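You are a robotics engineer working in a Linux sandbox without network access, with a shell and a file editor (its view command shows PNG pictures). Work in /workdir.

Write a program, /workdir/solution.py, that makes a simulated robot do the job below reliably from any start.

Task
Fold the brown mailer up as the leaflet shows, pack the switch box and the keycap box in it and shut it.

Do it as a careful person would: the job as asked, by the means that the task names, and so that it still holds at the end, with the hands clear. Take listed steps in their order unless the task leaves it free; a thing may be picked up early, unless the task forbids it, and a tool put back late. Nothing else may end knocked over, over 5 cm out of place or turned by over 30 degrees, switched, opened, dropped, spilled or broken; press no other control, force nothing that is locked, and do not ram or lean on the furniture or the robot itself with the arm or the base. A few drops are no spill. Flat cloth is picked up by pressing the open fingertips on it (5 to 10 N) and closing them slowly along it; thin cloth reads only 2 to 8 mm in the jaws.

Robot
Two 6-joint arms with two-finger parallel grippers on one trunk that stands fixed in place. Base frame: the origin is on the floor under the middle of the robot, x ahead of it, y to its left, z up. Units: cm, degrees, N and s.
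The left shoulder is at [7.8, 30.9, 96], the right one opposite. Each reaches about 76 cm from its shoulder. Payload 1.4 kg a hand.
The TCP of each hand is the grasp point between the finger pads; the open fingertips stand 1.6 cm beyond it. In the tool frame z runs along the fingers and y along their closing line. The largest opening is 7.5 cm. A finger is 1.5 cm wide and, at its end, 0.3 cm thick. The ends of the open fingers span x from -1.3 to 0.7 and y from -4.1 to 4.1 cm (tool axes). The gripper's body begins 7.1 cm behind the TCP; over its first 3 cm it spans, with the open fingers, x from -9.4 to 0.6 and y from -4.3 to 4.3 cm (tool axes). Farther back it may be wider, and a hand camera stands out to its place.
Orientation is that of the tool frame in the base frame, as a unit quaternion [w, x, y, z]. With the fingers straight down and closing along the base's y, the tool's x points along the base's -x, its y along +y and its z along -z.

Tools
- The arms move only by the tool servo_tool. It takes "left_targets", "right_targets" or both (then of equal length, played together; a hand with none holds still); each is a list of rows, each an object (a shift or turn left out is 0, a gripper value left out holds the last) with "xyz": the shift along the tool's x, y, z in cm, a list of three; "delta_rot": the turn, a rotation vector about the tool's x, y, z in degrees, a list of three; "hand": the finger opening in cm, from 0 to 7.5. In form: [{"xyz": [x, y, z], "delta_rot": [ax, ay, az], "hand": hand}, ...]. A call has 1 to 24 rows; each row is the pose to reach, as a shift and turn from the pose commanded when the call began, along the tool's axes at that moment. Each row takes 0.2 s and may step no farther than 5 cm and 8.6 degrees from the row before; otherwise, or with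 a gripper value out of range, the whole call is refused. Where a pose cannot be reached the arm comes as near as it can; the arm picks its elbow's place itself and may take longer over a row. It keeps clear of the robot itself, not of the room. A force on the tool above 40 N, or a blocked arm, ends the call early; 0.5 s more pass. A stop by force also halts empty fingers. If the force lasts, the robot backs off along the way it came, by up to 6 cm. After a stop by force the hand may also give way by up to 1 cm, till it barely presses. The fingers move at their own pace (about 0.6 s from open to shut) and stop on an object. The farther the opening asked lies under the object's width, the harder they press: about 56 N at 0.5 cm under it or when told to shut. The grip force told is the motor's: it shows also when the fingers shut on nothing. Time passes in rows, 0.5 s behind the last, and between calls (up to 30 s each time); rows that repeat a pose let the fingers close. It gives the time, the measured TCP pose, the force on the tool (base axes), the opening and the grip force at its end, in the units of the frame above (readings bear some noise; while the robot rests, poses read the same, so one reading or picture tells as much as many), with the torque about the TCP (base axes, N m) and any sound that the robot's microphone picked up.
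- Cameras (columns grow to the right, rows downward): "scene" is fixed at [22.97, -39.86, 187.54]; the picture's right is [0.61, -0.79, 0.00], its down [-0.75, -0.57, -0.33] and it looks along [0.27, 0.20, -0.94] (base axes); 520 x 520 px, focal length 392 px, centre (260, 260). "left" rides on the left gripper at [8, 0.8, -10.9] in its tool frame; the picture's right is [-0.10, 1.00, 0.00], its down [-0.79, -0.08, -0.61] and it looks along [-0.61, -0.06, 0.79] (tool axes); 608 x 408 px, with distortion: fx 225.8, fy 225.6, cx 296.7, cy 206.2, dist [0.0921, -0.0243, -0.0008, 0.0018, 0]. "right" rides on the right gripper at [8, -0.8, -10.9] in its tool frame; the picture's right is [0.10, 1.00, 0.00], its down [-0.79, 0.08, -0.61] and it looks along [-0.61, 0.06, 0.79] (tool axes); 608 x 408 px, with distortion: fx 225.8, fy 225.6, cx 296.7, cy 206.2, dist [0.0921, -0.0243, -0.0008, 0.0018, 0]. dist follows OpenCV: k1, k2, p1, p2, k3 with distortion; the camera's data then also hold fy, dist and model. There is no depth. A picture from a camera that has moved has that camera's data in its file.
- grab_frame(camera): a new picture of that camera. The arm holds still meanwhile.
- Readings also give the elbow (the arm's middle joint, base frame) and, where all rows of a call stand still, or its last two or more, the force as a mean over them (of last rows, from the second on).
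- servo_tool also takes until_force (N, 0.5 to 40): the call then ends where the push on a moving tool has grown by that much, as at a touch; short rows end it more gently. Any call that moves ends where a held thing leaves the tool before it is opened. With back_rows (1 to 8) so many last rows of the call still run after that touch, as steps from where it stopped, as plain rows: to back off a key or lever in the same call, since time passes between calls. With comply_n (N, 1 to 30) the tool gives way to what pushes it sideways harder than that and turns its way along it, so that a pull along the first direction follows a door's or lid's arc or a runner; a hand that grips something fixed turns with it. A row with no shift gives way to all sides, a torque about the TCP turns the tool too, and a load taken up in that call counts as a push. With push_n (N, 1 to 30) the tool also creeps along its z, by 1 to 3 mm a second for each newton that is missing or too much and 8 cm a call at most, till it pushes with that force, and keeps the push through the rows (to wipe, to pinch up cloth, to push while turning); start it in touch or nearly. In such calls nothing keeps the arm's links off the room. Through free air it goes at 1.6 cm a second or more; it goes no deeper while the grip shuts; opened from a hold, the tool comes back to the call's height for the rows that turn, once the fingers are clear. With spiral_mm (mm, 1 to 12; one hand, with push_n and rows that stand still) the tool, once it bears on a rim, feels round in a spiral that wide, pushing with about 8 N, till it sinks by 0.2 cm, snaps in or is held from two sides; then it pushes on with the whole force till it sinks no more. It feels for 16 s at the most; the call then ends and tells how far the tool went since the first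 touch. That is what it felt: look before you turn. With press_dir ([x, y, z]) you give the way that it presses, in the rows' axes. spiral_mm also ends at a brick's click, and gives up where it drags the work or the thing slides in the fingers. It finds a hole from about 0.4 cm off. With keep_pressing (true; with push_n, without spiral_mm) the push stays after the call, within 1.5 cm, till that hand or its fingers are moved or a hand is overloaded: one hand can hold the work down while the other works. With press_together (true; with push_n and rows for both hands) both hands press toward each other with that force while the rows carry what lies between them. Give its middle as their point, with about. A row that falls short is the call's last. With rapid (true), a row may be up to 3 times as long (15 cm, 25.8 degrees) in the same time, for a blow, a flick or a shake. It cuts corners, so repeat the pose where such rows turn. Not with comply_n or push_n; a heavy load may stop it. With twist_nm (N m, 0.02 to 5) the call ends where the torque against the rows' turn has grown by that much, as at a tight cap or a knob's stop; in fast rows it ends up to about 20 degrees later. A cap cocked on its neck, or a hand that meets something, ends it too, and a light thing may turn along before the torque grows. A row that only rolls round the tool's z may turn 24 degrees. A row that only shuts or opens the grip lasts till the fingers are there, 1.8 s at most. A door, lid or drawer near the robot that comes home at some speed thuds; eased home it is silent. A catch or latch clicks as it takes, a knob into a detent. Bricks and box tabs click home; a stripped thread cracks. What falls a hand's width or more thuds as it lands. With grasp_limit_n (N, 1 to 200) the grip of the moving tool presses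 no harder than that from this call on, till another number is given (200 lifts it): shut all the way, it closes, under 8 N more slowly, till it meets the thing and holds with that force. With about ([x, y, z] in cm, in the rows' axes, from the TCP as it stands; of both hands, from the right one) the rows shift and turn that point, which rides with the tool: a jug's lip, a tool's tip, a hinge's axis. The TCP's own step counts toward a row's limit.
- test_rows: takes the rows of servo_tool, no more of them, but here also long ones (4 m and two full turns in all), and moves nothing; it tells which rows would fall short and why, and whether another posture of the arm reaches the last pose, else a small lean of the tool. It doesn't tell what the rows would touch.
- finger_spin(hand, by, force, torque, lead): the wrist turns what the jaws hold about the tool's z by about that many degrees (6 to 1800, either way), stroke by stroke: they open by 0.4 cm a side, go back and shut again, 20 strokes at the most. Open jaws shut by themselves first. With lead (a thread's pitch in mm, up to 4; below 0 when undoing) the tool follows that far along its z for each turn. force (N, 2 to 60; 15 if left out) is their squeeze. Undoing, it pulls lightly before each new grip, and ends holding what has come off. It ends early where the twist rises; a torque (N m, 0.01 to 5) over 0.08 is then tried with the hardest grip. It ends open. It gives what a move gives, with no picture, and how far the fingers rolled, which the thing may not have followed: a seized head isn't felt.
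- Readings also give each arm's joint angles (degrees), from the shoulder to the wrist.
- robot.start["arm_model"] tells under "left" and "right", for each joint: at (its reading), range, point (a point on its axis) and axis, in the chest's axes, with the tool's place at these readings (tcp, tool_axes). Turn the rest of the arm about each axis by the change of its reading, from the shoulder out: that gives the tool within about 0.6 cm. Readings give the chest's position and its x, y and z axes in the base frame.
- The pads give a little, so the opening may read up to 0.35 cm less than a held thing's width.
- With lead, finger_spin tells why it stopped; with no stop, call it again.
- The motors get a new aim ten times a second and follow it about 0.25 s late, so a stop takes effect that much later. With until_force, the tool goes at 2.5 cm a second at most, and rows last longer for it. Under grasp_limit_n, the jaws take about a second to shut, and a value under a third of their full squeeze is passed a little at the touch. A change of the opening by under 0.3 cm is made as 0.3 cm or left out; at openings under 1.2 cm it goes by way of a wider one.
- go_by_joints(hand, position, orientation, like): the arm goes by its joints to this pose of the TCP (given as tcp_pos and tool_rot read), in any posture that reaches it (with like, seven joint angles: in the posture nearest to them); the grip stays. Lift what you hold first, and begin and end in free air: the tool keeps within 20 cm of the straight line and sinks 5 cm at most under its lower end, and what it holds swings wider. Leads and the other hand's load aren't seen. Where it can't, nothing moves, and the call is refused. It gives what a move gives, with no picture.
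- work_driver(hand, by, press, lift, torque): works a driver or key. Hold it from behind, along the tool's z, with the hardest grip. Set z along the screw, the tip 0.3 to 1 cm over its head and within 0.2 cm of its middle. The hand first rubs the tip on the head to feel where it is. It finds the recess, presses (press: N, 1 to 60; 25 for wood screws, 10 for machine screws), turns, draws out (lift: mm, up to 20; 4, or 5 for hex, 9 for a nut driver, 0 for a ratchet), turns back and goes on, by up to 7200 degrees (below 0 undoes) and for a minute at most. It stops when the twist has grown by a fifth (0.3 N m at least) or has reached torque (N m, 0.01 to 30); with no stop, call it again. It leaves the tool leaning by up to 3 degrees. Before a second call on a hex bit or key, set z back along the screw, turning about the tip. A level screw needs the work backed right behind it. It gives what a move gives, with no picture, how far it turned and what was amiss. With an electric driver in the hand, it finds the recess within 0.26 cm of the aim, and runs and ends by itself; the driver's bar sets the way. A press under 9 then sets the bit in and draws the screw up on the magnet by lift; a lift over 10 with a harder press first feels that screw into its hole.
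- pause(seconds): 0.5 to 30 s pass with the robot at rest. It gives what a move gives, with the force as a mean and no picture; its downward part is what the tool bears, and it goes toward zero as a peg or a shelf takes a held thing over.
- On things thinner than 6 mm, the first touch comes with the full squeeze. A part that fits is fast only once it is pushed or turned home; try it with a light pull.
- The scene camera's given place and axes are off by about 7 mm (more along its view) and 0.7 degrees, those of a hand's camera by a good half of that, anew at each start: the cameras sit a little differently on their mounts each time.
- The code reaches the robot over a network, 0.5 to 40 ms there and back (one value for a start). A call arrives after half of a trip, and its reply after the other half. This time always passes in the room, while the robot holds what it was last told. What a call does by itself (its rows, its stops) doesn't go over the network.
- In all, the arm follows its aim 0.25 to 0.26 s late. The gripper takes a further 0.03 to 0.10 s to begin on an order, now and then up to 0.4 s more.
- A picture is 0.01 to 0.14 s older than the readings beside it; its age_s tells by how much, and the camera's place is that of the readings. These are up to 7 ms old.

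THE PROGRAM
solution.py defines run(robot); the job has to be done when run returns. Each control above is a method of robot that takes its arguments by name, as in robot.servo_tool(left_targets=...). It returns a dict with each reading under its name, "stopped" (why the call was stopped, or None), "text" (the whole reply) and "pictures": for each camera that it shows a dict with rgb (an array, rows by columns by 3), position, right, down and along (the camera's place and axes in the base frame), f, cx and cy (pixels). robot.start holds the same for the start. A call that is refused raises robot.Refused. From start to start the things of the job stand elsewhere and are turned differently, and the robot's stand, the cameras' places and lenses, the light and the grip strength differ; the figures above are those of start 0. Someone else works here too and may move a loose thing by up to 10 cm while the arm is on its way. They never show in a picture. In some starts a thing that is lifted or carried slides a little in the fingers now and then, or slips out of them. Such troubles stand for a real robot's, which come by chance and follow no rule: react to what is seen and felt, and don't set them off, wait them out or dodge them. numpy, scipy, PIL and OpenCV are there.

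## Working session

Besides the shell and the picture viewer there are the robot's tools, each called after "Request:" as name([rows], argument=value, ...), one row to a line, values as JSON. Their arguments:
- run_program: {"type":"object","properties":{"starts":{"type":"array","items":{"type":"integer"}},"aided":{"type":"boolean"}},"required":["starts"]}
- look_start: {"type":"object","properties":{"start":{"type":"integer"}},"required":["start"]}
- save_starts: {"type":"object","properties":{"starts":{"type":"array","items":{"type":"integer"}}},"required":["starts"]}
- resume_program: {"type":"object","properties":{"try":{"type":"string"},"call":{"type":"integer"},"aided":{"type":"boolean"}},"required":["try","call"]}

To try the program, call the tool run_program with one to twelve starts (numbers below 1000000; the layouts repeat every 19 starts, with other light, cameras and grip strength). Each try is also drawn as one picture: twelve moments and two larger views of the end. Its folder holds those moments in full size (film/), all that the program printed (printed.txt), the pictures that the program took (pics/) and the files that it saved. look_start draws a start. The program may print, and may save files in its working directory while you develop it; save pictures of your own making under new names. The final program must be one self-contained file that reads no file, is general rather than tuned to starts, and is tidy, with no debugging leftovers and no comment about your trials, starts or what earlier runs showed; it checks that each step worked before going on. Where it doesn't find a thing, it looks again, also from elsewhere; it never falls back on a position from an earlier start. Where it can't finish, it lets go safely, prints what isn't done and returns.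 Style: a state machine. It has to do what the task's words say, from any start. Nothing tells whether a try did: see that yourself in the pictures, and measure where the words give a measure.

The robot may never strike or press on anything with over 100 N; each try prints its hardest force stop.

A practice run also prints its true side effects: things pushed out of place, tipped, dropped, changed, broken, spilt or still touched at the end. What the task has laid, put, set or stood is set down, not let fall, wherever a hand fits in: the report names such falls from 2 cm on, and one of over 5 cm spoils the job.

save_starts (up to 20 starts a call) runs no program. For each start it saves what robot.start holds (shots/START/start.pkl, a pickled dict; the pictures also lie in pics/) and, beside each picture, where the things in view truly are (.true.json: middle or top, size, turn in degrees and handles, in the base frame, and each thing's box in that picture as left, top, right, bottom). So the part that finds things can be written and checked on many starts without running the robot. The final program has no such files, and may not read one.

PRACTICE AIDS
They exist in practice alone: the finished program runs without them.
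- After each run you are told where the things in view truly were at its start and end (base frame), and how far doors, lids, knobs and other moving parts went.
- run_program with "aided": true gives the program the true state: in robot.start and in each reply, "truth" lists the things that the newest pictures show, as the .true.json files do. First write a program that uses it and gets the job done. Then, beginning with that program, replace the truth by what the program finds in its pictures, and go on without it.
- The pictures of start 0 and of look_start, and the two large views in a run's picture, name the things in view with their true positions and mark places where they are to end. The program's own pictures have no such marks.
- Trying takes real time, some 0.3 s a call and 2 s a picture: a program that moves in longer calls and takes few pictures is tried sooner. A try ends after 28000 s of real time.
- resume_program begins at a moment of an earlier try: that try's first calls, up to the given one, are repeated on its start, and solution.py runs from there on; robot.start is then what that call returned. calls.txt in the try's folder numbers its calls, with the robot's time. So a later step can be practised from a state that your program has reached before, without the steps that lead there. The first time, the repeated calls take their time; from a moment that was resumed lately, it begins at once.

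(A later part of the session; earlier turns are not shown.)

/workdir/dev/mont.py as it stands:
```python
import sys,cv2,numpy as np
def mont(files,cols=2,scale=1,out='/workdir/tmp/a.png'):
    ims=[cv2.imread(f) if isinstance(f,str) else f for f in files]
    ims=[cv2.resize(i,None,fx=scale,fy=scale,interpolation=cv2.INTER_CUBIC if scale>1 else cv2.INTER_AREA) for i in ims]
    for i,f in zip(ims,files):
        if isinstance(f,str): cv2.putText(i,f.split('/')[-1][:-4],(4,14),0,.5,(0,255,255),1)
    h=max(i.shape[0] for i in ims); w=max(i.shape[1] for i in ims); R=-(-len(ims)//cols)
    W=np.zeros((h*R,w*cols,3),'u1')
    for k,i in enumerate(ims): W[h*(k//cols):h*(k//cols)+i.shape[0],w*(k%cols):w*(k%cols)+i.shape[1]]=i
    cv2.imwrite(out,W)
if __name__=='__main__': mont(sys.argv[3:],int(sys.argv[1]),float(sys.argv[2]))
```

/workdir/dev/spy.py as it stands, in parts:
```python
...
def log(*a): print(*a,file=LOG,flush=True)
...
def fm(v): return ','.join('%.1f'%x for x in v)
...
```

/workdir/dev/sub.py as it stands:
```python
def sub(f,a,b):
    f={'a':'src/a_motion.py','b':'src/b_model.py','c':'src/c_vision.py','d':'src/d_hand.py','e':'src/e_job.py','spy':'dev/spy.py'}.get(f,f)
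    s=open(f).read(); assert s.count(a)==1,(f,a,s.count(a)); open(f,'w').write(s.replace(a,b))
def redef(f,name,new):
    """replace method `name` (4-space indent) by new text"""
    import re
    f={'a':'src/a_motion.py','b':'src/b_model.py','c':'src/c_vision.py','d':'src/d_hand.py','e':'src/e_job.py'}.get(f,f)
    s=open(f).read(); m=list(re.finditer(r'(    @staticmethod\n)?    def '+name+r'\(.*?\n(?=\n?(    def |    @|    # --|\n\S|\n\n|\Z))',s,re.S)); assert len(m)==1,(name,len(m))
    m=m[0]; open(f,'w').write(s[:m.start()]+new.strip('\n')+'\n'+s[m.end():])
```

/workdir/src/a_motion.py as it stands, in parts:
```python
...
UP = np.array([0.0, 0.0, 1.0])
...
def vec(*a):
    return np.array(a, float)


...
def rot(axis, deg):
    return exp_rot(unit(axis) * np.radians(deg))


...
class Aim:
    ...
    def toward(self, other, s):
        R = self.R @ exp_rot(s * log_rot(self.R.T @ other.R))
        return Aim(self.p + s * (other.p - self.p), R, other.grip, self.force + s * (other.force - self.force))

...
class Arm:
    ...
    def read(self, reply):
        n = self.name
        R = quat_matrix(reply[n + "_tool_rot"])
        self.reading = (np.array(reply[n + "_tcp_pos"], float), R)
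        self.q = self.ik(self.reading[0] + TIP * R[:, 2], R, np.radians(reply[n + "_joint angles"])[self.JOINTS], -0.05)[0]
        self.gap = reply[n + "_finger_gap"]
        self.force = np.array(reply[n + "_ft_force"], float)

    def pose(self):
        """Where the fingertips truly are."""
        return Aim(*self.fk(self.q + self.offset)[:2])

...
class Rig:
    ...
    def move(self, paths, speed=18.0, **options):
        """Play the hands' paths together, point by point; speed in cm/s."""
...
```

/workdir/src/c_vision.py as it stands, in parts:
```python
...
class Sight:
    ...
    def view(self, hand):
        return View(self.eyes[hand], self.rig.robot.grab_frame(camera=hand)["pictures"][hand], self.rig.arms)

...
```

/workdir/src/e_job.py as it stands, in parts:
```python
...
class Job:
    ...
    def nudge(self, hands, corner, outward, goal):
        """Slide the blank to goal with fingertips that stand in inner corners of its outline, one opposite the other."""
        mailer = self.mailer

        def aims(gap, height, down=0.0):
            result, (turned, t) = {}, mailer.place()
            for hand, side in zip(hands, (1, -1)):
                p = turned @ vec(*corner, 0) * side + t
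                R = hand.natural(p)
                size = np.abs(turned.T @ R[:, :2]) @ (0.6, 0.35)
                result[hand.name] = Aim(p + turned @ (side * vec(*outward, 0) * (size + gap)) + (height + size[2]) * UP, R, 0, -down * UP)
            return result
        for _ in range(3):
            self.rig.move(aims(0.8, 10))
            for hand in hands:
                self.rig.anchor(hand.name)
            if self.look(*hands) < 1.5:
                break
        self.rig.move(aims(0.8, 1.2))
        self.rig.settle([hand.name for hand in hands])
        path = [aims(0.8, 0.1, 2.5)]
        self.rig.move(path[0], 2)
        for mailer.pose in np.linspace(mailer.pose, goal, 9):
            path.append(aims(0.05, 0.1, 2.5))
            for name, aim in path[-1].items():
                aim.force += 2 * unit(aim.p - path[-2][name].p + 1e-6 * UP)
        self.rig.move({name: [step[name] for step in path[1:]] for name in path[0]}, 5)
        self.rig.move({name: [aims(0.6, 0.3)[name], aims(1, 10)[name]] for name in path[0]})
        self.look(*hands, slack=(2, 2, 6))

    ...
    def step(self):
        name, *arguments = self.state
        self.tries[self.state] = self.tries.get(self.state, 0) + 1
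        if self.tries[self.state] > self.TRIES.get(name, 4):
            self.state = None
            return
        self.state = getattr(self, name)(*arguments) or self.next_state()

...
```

```bash
cd /workdir && cut -c1-120 runs/062_start9/trace.txt | sed -n '74,82p'; echo; cut -c1-120 runs/062_start15/trace.txt | sed -n '54,73p;134,150p' | grep -v grab; echo; cut -c1-150 runs/062_start14/trace.txt | sed -n '148,254p' | grep -vE 'grab|go_b'
```

```text
74 nudge:1037   r(21.7,8.9,10.2) e(-0.1,0.1,0.1) g0.00 M46.7,17.8,-75
75 nudge:1039 go_b  M46.7,17.8,-75
76 look:845 grab  M46.7,17.8,-75
77 nudge:1042   r(21.8,8.6,1.4) e(-0.0,-0.2,0.1) g0.00 M46.7,17.8,-75
78 nudge:1043   r(21.9,9.0,1.1) e(0.1,0.1,-0.2) g0.00 M46.7,17.8,-75
79 nudge:1043   r(22.0,9.2,1.0) e(0.1,0.3,-0.4) g0.00 M46.7,17.8,-75
80 nudge:1043   r(21.9,8.9,1.4) e(0.1,0.0,0.0) g0.00 M46.7,17.8,-75
81 nudge:1045   r(21.9,9.1,0.3) e(0.1,0.2,0.1) g0.00 M46.7,17.8,-75
82 nudge:1050   r(10.6,25.0,0.5) e(-10.4,17.0,-0.0) g0.00 M46.7,17.8,-75

54 nudge:1042   l(21.9,8.9,1.3) e(0.2,0.0,0.0) g0.00 M45.6,4.4,86
55 nudge:1043   l(21.6,9.0,1.1) e(-0.1,0.2,-0.1) g0.00 M45.6,4.4,86
56 nudge:1043   l(21.7,8.7,1.2) e(-0.0,-0.1,-0.0) g0.00 M45.6,4.4,86
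57 nudge:1045   l(21.7,9.0,0.2) e(-0.0,0.1,0.1) g0.00 M45.6,4.4,86
58 nudge:1050   l(20.8,9.9,1.1) e(-0.4,1.8,0.7) g0.00 M50.0,0.9,53
59 nudge:1050   l(21.5,7.4,0.8) e(0.3,-0.7,0.4) g0.00 M50.4,0.3,50
60 nudge:1051   l(22.0,8.8,10.5) e(-0.1,-0.3,0.2) g0.00 M50.4,0.3,50
62 park:860   r(-37.5,9.4,21.9) e(-0.0,0.1,-0.1) g7.49 M50.4,0.3,50
63 nudge:1037   l(21.9,8.7,10.4) e(-0.0,-0.1,0.2) g0.00 M50.4,0.3,50
64 nudge:1039 go_b  M50.4,0.3,50
66 nudge:1042   l(21.7,8.8,1.5) e(-0.2,-0.0,0.1) g0.00 M50.4,0.3,50
67 nudge:1043   l(21.8,8.9,1.3) e(-0.0,0.1,-0.1) g0.00 M50.4,0.3,50
68 nudge:1043   l(21.8,8.9,1.3) e(-0.0,0.1,-0.1) g0.00 M50.4,0.3,50
69 nudge:1043   l(21.9,9.0,1.3) e(-0.0,0.1,-0.1) g0.00 M50.4,0.3,50
70 nudge:1045   l(21.7,9.2,0.5) e(-0.2,0.4,0.1) g0.00 M50.4,0.3,50
71 nudge:1050   l(21.2,7.4,0.9) e(0.0,-0.7,0.5) g0.00 M50.9,-1.4,42
72 nudge:1051   l(22.1,8.9,10.8) e(-0.0,-0.1,0.4) g0.00 M50.9,-1.4,42
134 peel:1084   l(7.4,11.9,1.5) e(0.1,0.1,-0.1) g4.55 M46.7,0.0,44
135 peel:1085   l(7.4,12.0,0.6) e(0.1,0.1,0.2) g4.55 M46.7,0.0,44
136 peel:1086   l(7.6,10.7,0.7) e(0.3,-0.4,0.3) g4.57 M46.7,-0.1,44
137 peel:1087   l(7.6,9.2,4.1) e(0.3,0.7,-0.6) g4.57 M46.7,-0.1,44 be+=48
138 peel:1088   l(7.5,9.4,8.6) e(0.2,0.1,0.1) g4.55 M46.7,-0.1,44 be+=20
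139 approach:852   l(8.5,14.0,7.8) e(-0.1,0.0,-0.1) g3.35 M46.7,-0.1,44
140 approach:853 go_b  M46.7,-0.1,44
142 take_ear:1099   l(8.7,13.5,2.0) e(0.1,0.0,-0.1) g3.35 M46.7,-0.1,44
143 take_ear:1100   l(8.6,10.1,1.7) e(0.0,0.1,-0.2) g3.35 M46.7,-0.1,44 be+=25
144 fold_back:1171   l(8.6,10.1,2.4) e(0.0,0.0,0.0) g0.20 M46.7,0.0,44 be+=55
145 leave:867   r(1.4,4.1,12.6) e(-0.1,0.1,0.1) g0.00 M46.7,0.0,44
146 park:860   r(-33.2,15.8,22.0) e(0.1,0.1,-0.0) g7.49 M46.7,0.0,44
147 fold_back:1175   l(3.2,10.3,4.2) e(0.5,-0.9,1.6) g0.22 M44.4,-1.8,31 t3 B=117 be+=-3 w+=-24
148 fold_back:1175   l(2.0,10.2,3.4) e(-0.7,-1.0,0.7) g0.22 M46.2,-1.7,41 t5 B=138 be+=-10 be-=-3 w+=-32
149 fold_back:1176 paus  M46.2,-1.7,41 t5 be-=-8
150 fold_back:1177   l(5.5,11.4,3.4) e(-0.0,0.1,-0.2) g0.20 M45.9,-0.2,40 B=85 be+=2 be-=-1 w+=-20

148 park:860   l(13.4,36.5,22.1) e(-0.0,0.0,0.1) g7.44 M47.8,-1.3,41
149 approach:852   r(-5.7,5.8,12.7) e(0.1,-0.2,0.0) g4.46 M47.8,-1.3,41
152 hold_front:1135   r(-6.3,3.0,7.5) e(-0.0,0.0,0.1) g4.46 M47.8,-1.3,41
153 hold_front:1137   r(-5.6,3.0,2.3) e(-0.1,0.0,-0.0) g0.22 M47.7,-1.3,41 F=81
154 fold_sides:1290   r(-5.2,3.0,2.4) e(-0.0,0.0,0.0) g0.22 M48.0,-1.3,40 F=88
155 carry:1146   r(-5.2,2.8,2.5) e(0.1,-0.2,0.2) g0.22 M47.6,0.1,0 B=79
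156 carry:1146   r(-5.1,3.0,2.3) e(0.1,-0.0,0.0) g0.22 M47.6,0.1,0
157 approach:852   l(7.1,16.7,9.3) e(-0.0,0.1,-0.1) g0.00 M47.6,0.1,0
160 push_ear:1196   l(7.5,14.6,5.5) e(0.2,-0.0,0.1) g0.00 M47.6,0.1,0
161 push_ear:1196   l(7.2,14.6,5.3) e(-0.1,0.1,-0.0) g0.00 M47.6,0.1,0
162 push_ear:1197   l(7.0,11.5,2.2) e(-0.2,-0.0,-0.2) g0.00 M47.6,0.1,0
163 push_ear:1198   l(3.5,6.4,2.9) e(-0.1,0.7,-0.2) g0.00 M47.6,0.0,0 B=69 be+=130
164 push_ear:1199 paus  M47.7,0.0,0
165 push_ear:1200   l(2.8,9.8,3.4) e(0.2,0.0,-0.0) g0.00 M47.7,0.0,0 be+=78
166 push_ear:1201   l(-0.1,15.3,8.4) e(0.0,-0.0,-0.0) g0.00 M47.7,0.0,0 be+=73
167 approach:852   l(-6.9,16.7,9.6) e(-0.2,0.1,-0.1) g0.00 M47.7,0.0,0
170 push_ear:1196   l(-6.9,14.8,5.6) e(-0.1,0.2,-0.1) g0.00 M47.7,0.0,0
171 push_ear:1196   l(-6.7,14.5,5.8) e(0.1,-0.1,0.1) g0.00 M47.7,0.0,0
172 push_ear:1196   l(-6.8,14.6,5.6) e(-0.1,-0.0,-0.1) g0.00 M47.7,0.0,0
173 push_ear:1197   l(-6.8,11.7,2.6) e(-0.1,0.1,-0.1) g0.00 M47.7,0.0,0
174 push_ear:1198   l(-2.4,6.7,2.7) e(0.7,0.9,-0.2) g0.00 M47.8,-0.1,0 fe+=131
175 push_ear:1199 paus  M47.8,-0.1,0
176 push_ear:1200   l(-2.2,9.8,2.6) e(-0.1,0.1,-0.2) g0.00 M47.8,-0.1,0 fe+=75
177 push_ear:1201   l(-6.2,12.4,9.1) e(-0.0,0.0,-0.0) g0.00 M47.8,-0.1,0
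178 approach:852   l(-2.1,15.0,12.0) e(-0.1,-0.0,0.0) g5.04 M47.8,-0.1,0
181 clamp_ears:1222   l(-2.7,8.6,6.8) e(0.1,-0.1,0.1) g4.66 M47.8,-0.1,0
182 clamp_ears:1222   l(-2.8,8.7,6.6) e(0.1,-0.0,-0.0) g4.66 M47.8,-0.1,0
183 clamp_ears:1224   l(0.7,8.8,1.8) e(0.0,0.1,0.0) g4.66 M47.8,-0.1,0
184 clamp_ears:1225   l(0.6,8.5,0.6) e(-0.1,-0.0,0.2) g2.54 M47.8,-0.1,0
185 clamp_ears:1226   l(0.8,8.5,0.6) e(0.1,-0.1,0.2) g0.19 M47.7,-0.1,0 be+=86 fe+=86
186 leave:867   r(-5.7,7.3,10.3) e(-0.2,0.1,0.0) g3.00 M47.7,-0.1,0
187 fold_sides:1296   r(-2.0,17.1,18.1) e(0.0,0.1,0.1) g0.00 M47.7,-0.1,0
188 approach:852   r(7.6,16.9,8.8) e(0.0,0.3,-0.2) g0.00 M47.7,-0.1,0
191 push_ear:1196   r(7.4,14.5,5.1) e(-0.0,-0.1,-0.0) g0.00 M47.7,-0.1,0
192 push_ear:1197   r(8.4,13.1,3.4) e(1.0,1.5,1.4) g0.00 M47.7,0.1,-1 be+=89 be-=-16 fe+=89
193 push_ear:1198   r(4.0,5.7,3.2) e(-0.0,-0.1,-0.1) g0.00 M47.7,0.9,-1 be+=92 be-=0 fe+=92
194 push_ear:1199 paus  M47.7,0.9,-1
195 push_ear:1200   r(3.1,9.8,3.6) e(0.1,0.1,-0.1) g0.00 M47.7,0.8,-1
196 push_ear:1201   r(0.2,15.4,8.6) e(-0.1,0.1,-0.1) g0.00 M47.7,0.8,-1
197 approach:852   r(-6.8,16.8,9.7) e(-0.1,0.2,-0.0) g0.00 M47.7,0.8,-1
200 push_ear:1196   r(-6.5,14.4,5.8) e(0.0,-0.2,0.0) g0.00 M47.7,0.8,-1
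201 push_ear:1196   r(-6.5,14.6,5.8) e(0.1,-0.0,0.0) g0.00 M47.7,0.8,-1
202 push_ear:1197   r(-6.6,11.6,2.7) e(0.0,-0.0,-0.1) g0.00 M47.7,0.8,-1
203 push_ear:1198   r(-2.5,6.7,2.3) e(0.5,1.0,-0.3) g0.00 M47.8,0.8,-1 fe-=129
204 push_ear:1199 paus  M47.7,0.8,-1
205 push_ear:1200   r(-1.9,9.8,2.6) e(-0.0,0.0,-0.0) g0.00 M47.7,0.8,-1 fe-=74
206 push_ear:1201   r(-6.0,12.4,8.8) e(0.0,-0.1,-0.1) g0.00 M47.7,0.8,-1
207 approach:852   r(-2.0,15.0,12.2) e(0.0,-0.0,0.2) g4.99 M47.8,0.8,-1
210 approach:852   r(7.5,16.7,8.9) e(0.1,0.0,-0.1) g0.00 M47.8,0.8,-1
213 push_ear:1196   r(7.9,14.5,5.3) e(0.4,-0.2,0.2) g0.00 M47.8,0.8,-1
214 push_ear:1196   r(7.1,14.7,4.5) e(-0.4,0.1,-0.5) g0.00 M47.8,0.8,-1
215 push_ear:1196   r(7.6,14.7,4.9) e(0.2,0.1,-0.1) g0.00 M47.8,0.8,-1
216 push_ear:1196   r(7.4,14.8,4.9) e(-0.1,0.1,-0.1) g0.00 M47.8,0.8,-1
217 push_ear:1197   r(7.3,11.5,2.0) e(-0.1,-0.2,0.0) g0.00 M47.8,0.8,-1
218 push_ear:1198   r(3.7,6.2,2.9) e(-0.5,0.4,-0.5) g0.00 M47.8,0.8,-1 be-=148
219 push_ear:1199 paus  M47.8,0.8,-1
220 push_ear:1200   r(3.2,9.7,3.8) e(0.0,0.0,0.0) g0.00 M47.8,0.8,-1 be-=85
221 push_ear:1201   r(0.4,15.4,8.9) e(-0.0,0.1,0.1) g0.00 M47.8,0.8,-1
222 approach:852   r(-2.0,14.9,12.1) e(-0.0,-0.1,0.1) g4.99 M47.8,0.8,-1
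225 right_back:1236   r(16.7,11.7,14.2) e(0.3,0.1,0.1) g0.00 M47.8,0.8,-1
226 right_back:1236   r(15.8,11.8,12.8) e(-0.6,0.2,-1.2) g0.00 M47.8,0.8,-1
227 right_back:1236   r(16.3,11.7,13.7) e(-0.1,0.1,-0.3) g0.00 M47.8,0.8,-1
228 right_back:1236   r(16.8,11.7,14.8) e(0.4,0.0,0.8) g0.00 M47.8,0.8,-1
229 right_back:1237   l(1.0,8.6,0.6) e(0.3,0.0,0.2) g1.58 r(16.4,4.6,14.5) e(-0.0,-0.0,0.5) g0.00 M47.8,0.5,-1 be+=78 F=86 fe+=78
230 right_back:1239   r(4.0,4.6,16.6) e(0.1,-0.0,0.3) g0.00 M47.8,0.5,-1 B=72
231 right_back:1240   l(0.9,8.3,0.7) e(0.2,-0.3,0.3) g0.19 M47.8,0.3,0 be+=87 fe+=87
232 right_back:1241   r(9.2,11.7,16.5) e(0.1,0.0,0.1) g0.00 M47.8,0.3,0
233 approach:852   r(-0.3,24.0,12.9) e(-0.3,0.0,-0.1) g0.00 M47.8,0.3,0
236 roll_side:1258   l(-0.2,9.3,1.0) e(-0.9,0.6,-1.1) g0.19 M46.7,0.8,1 t5 o+=5
237 roll_side:1258   l(-0.3,9.3,1.3) e(-1.0,0.5,-0.9) g0.19 M46.6,0.7,1 t6
238 roll_side:1258   l(0.2,8.9,2.0) e(-0.5,0.2,-0.2) g0.19 M47.1,0.4,1 t7 o+=1
239 roll_side:1258   l(0.4,9.0,2.0) e(-0.3,0.3,-0.1) g0.19 M47.3,0.4,1 t6
240 roll_side:1259   r(0.1,23.3,3.3) e(0.1,-0.0,0.0) g0.00 M47.3,0.4,1 t6
241 roll_side:1260   r(-0.0,19.3,1.2) e(-0.0,0.1,-0.1) g0.00 M47.3,0.4,1 t6
242 roll_side:1261   l(0.7,8.8,0.7) e(-0.0,0.2,0.2) g0.19 M47.7,0.7,0 be+=90 fe+=90 i-=5 o-=10 t-=5
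243 roll_side:1261   l(0.8,8.7,0.7) e(0.1,0.1,0.2) g0.19 M47.8,0.7,0
244 roll_side:1261   l(0.9,8.6,0.7) e(0.2,0.0,0.2) g0.19 M47.9,0.7,0
245 roll_side:1261   l(0.9,8.6,0.7) e(0.2,0.0,0.2) g0.19 M47.9,0.7,0
246 roll_side:1262   r(-0.6,9.0,10.6) e(0.1,-0.4,0.2) g0.00 M47.7,0.8,-2 be+=93 be-=86 fe+=93 fe-=88 o-=82 t-=7
247 roll_side:1263   r(-0.1,7.9,2.0) e(0.6,-0.1,0.7) g4.03 M47.8,0.0,-1 be+=90 be-=89 fe+=90 i-=99 o-=89 t-=52
248 latch:1274   r(-0.1,8.6,2.2) e(0.3,0.1,0.3) g1.08 M47.8,0.0,-1 fe-=90 i-=123 o-=90
249 latch:1276   r(-0.2,8.6,1.7) e(0.2,0.1,1.2) g1.06 M47.8,0.0,-1
250 latch:1277   r(0.1,8.1,2.2) e(0.5,-0.4,1.2) g2.64 M47.9,-0.1,0 i-=116 t-=43
251 latch:1274   r(0.1,8.5,2.2) e(0.5,0.0,0.3) g1.20 M47.9,0.0,-1 i-=123 t-=51
252 latch:1276   r(-0.1,8.4,1.4) e(0.3,-0.1,0.9) g1.32 M47.9,-0.1,-1 t-=49
253 latch:1277   r(0.2,8.1,1.9) e(0.6,-0.4,0.9) g2.62 M47.9,-0.1,-1 i-=119 t-=40
254 latch:1274   r(0.2,8.2,2.0) e(0.6,-0.3,0.1) g2.16 M48.0,-0.1,-1 t1 i-=122 t-=42
```

```bash
cd /workdir && cp src/e_job.py tmp/e_keep.py && python3 - <<'E'
exec(open('/workdir/dev/sub.py').read())
sub('e','''        self.rig.move({name: [step[name] for step in path[1:]] for name in path[0]}, 5)
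''','''        a,b=path[1]['right'],path[2]['right']
        for s in np.linspace(0,1,6):
            self.rig.move({'right':a.toward(b,s)}, 5)
            T=self.robot.pose(); R_,t_=rot(UP,T[2]),vec(*T[:2],74); h=self.right
            log(fm(R_.T@(h.arm.pose().p-t_)),fm(R_.T@(h.arm.goal.p-t_)),fm(T),fm(h.arm.force),fm(h.arm.lead))
            self.sight.view('right')
        1/0
''')
E
dev/mk 1 fold_back runs/062_start9/st072.st; cp tmp/e_keep.py src/e_job.py
```

```text
(no output)
```

Request:
resume_program(try="062_start9", call=72, aided=true)

```text
start 9: the program ran to its end; ended at 103 s after 21 calls; force stops 0; side effects: none; picture: runs/063_start9/film.png
truly, at the start (base frame, cm): brown mailer middle [46.7, 17.8, 74.1], turned -165.0 degrees; switch box middle [40.2, 36.6, 74.8], turned -78.0 degrees; brown mailer inside top [46.8, 17.4, 74.3], turned -165.0 degrees; keycap box middle [40.3, -12.5, 74.8], turned -126.0 degrees; brown mailer right front ear middle [34.3, 22.7, 74.1], turned to -0.0 degrees (shut 90.0, open 0.0); brown mailer front wall middle [44.7, 25.6, 74.1], turned to 0.0 degrees (shut 90.0, open 0.0); brown mailer right lid wing middle [41.4, -0.1, 74.1], turned to 0.0 degrees (shut 90.0, open 0.0); brown mailer right back ear middle [38.4, 7.4, 74.1], turned to 0.0 degrees (shut 90.0, open 0.0); brown mailer right inner wall middle [29.2, 13.2, 74.1], turned to -0.0 degrees (shut 90.0, open 0.0); brown mailer right outer wall middle [35.4, 14.8, 74.1], turned to -0.0 degrees (shut 90.0, open 0.0); brown mailer right wall top middle [32.3, 14.0, 74.1], turned to -0.0 degrees (shut 90.0, open 0.0); brown mailer left front ear middle [55.1, 28.2, 74.1], turned to -0.0 degrees (shut 90.0, open 0.0); brown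 mailer lid middle [50.8, 2.4, 74.1], turned to -0.0 degrees (shut 90.0, open 0.0); brown mailer back wall middle [48.8, 10.0, 74.1], turned to -0.0 degrees (shut 90.0, open 0.0); brown mailer tuck flap middle [52.8, -4.8, 74.1], turned to -0.0 degrees (shut 90.0, open 0.0); brown mailer left outer wall middle [58.1, 20.8, 74.1], turned to -0.0 degrees (shut 90.0, open 0.0)
truly, at the end (base frame, cm): brown mailer middle [46.7, 17.8, 74.1], turned -165.0 degrees; switch box middle [40.4, 39.3, 74.8], turned -78.0 degrees; brown mailer inside top [46.8, 17.4, 74.3], turned -165.0 degrees; keycap box middle [57.6, -17.3, 74.8], turned -156.0 degrees; brown mailer right lid wing middle [41.4, -0.1, 74.1], turned to 0.0 degrees (shut 90.0, open 0.0); brown mailer tuck flap middle [52.8, -4.8, 74.1], turned to -0.0 degrees (shut 90.0, open 0.0); brown mailer lid middle [50.8, 2.4, 74.1], turned to -0.0 degrees (shut 90.0, open 0.0); brown mailer right back ear middle [38.4, 7.4, 74.1], turned to 0.0 degrees (shut 90.0, open 0.0); brown mailer back wall middle [48.8, 10.0, 74.1], turned to -0.0 degrees (shut 90.0, open 0.0); brown mailer left lid wing middle [60.3, 4.9, 74.1], turned to 0.0 degrees (shut 90.0, open 0.0); brown mailer right outer wall middle [35.4, 14.8, 74.1], turned to -0.0 degrees (shut 90.0, open 0.0); brown mailer right wall top middle [32.3, 14.0, 74.1], turned to -0.0 degrees (shut 90.0, open 0.0); brown mailer right inner wall middle [29.2, 13.2, 74.1], turned to -0.0 degrees (shut 90.0, open 0.0); brown mailer left back ear middle [59.2, 12.9, 74.1], turned to 0.0 degrees (shut 90.0, open 0.0); brown mailer right front ear middle [34.3, 22.7, 74.1], turned to -0.0 degrees (shut 90.0, open 0.0); brown mailer front wall middle [44.7, 25.6, 74.1],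 turned to 0.0 degrees (shut 90.0, open 0.0)
truly, parts that move: brown mailer right front ear turns from 90 (shut) to 0 (open) degrees: -0 at the start, -0 to -0 on the way, -0 at the end; brown mailer front wall turns from 90 (shut) to 0 (open) degrees: 0 at the start, 0 to 0 on the way, 0 at the end; brown mailer right lid wing turns from 90 (shut) to 0 (open) degrees: 0 at the start, 0 to 0 on the way, 0 at the end; brown mailer right back ear turns from 90 (shut) to 0 (open) degrees: 0 at the start, 0 to 0 on the way, 0 at the end; brown mailer right inner wall turns from 90 (shut) to 0 (open) degrees: -0 at the start, -0 to -0 on the way, -0 at the end; brown mailer right outer wall turns from 90 (shut) to 0 (open) degrees: -0 at the start, -0 to -0 on the way, -0 at the end; brown mailer right wall top turns from 90 (shut) to 0 (open) degrees: -0 at the start, -0 to -0 on the way, -0 at the end; brown mailer left front ear turns from 90 (shut) to 0 (open) degrees: -0 at the start, -0 to -0 on the way, -0 at the end
```

```bash
cd /workdir && R=$(ls -d runs/* | tail -1); cat $R/log.txt; python3 - $R <<'E'
import sys,glob,cv2; sys.path.insert(0,'dev')
from mont import mont
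F=sorted(glob.glob(sys.argv[1]+'/pics/*right.png'))[-7:-1]
mont([cv2.imread(f)[130:280,200:400] for f in F],3,1.7)
E
```

```text
== place call 72 t92 M46.7,17.8,-75
  look 76 r q0.91 d-0.0,-0.0,-0.0
21.4,-9.0,0.3 20.9,-8.0,0.2 46.7,17.8,-75.0 -8.4,-7.8,4.7 1.0,1.0,-1.0,1.0,1.0,1.0
21.5,-8.9,0.3 21.0,-7.6,0.3 46.7,17.8,-75.0 -9.1,-5.6,5.2 -1.0,1.0,-1.0,-1.0,0.6,1.0
21.6,-8.8,0.3 21.0,-7.2,0.3 46.7,17.8,-75.0 -7.2,-4.7,6.7 -1.0,1.0,-1.0,-1.0,0.2,1.0
21.7,-8.8,0.3 21.1,-6.7,0.3 46.7,17.8,-75.0 -2.4,-0.5,5.6 -1.0,1.0,-1.0,-1.0,-0.2,1.0
21.7,-8.8,0.3 21.1,-6.3,0.3 46.7,17.8,-75.0 -9.6,-3.7,6.5 -1.0,1.0,-1.0,-1.0,-0.7,1.0
21.7,-8.7,0.3 21.2,-5.9,0.3 46.7,17.8,-75.0 -10.8,-4.5,7.3 -1.0,1.0,-1.0,-1.0,-1.0,1.0
FAIL 90 ZeroDivisionError division by zero ['place:1070', 'nudge:1056'] M46.7,17.8,-75
```

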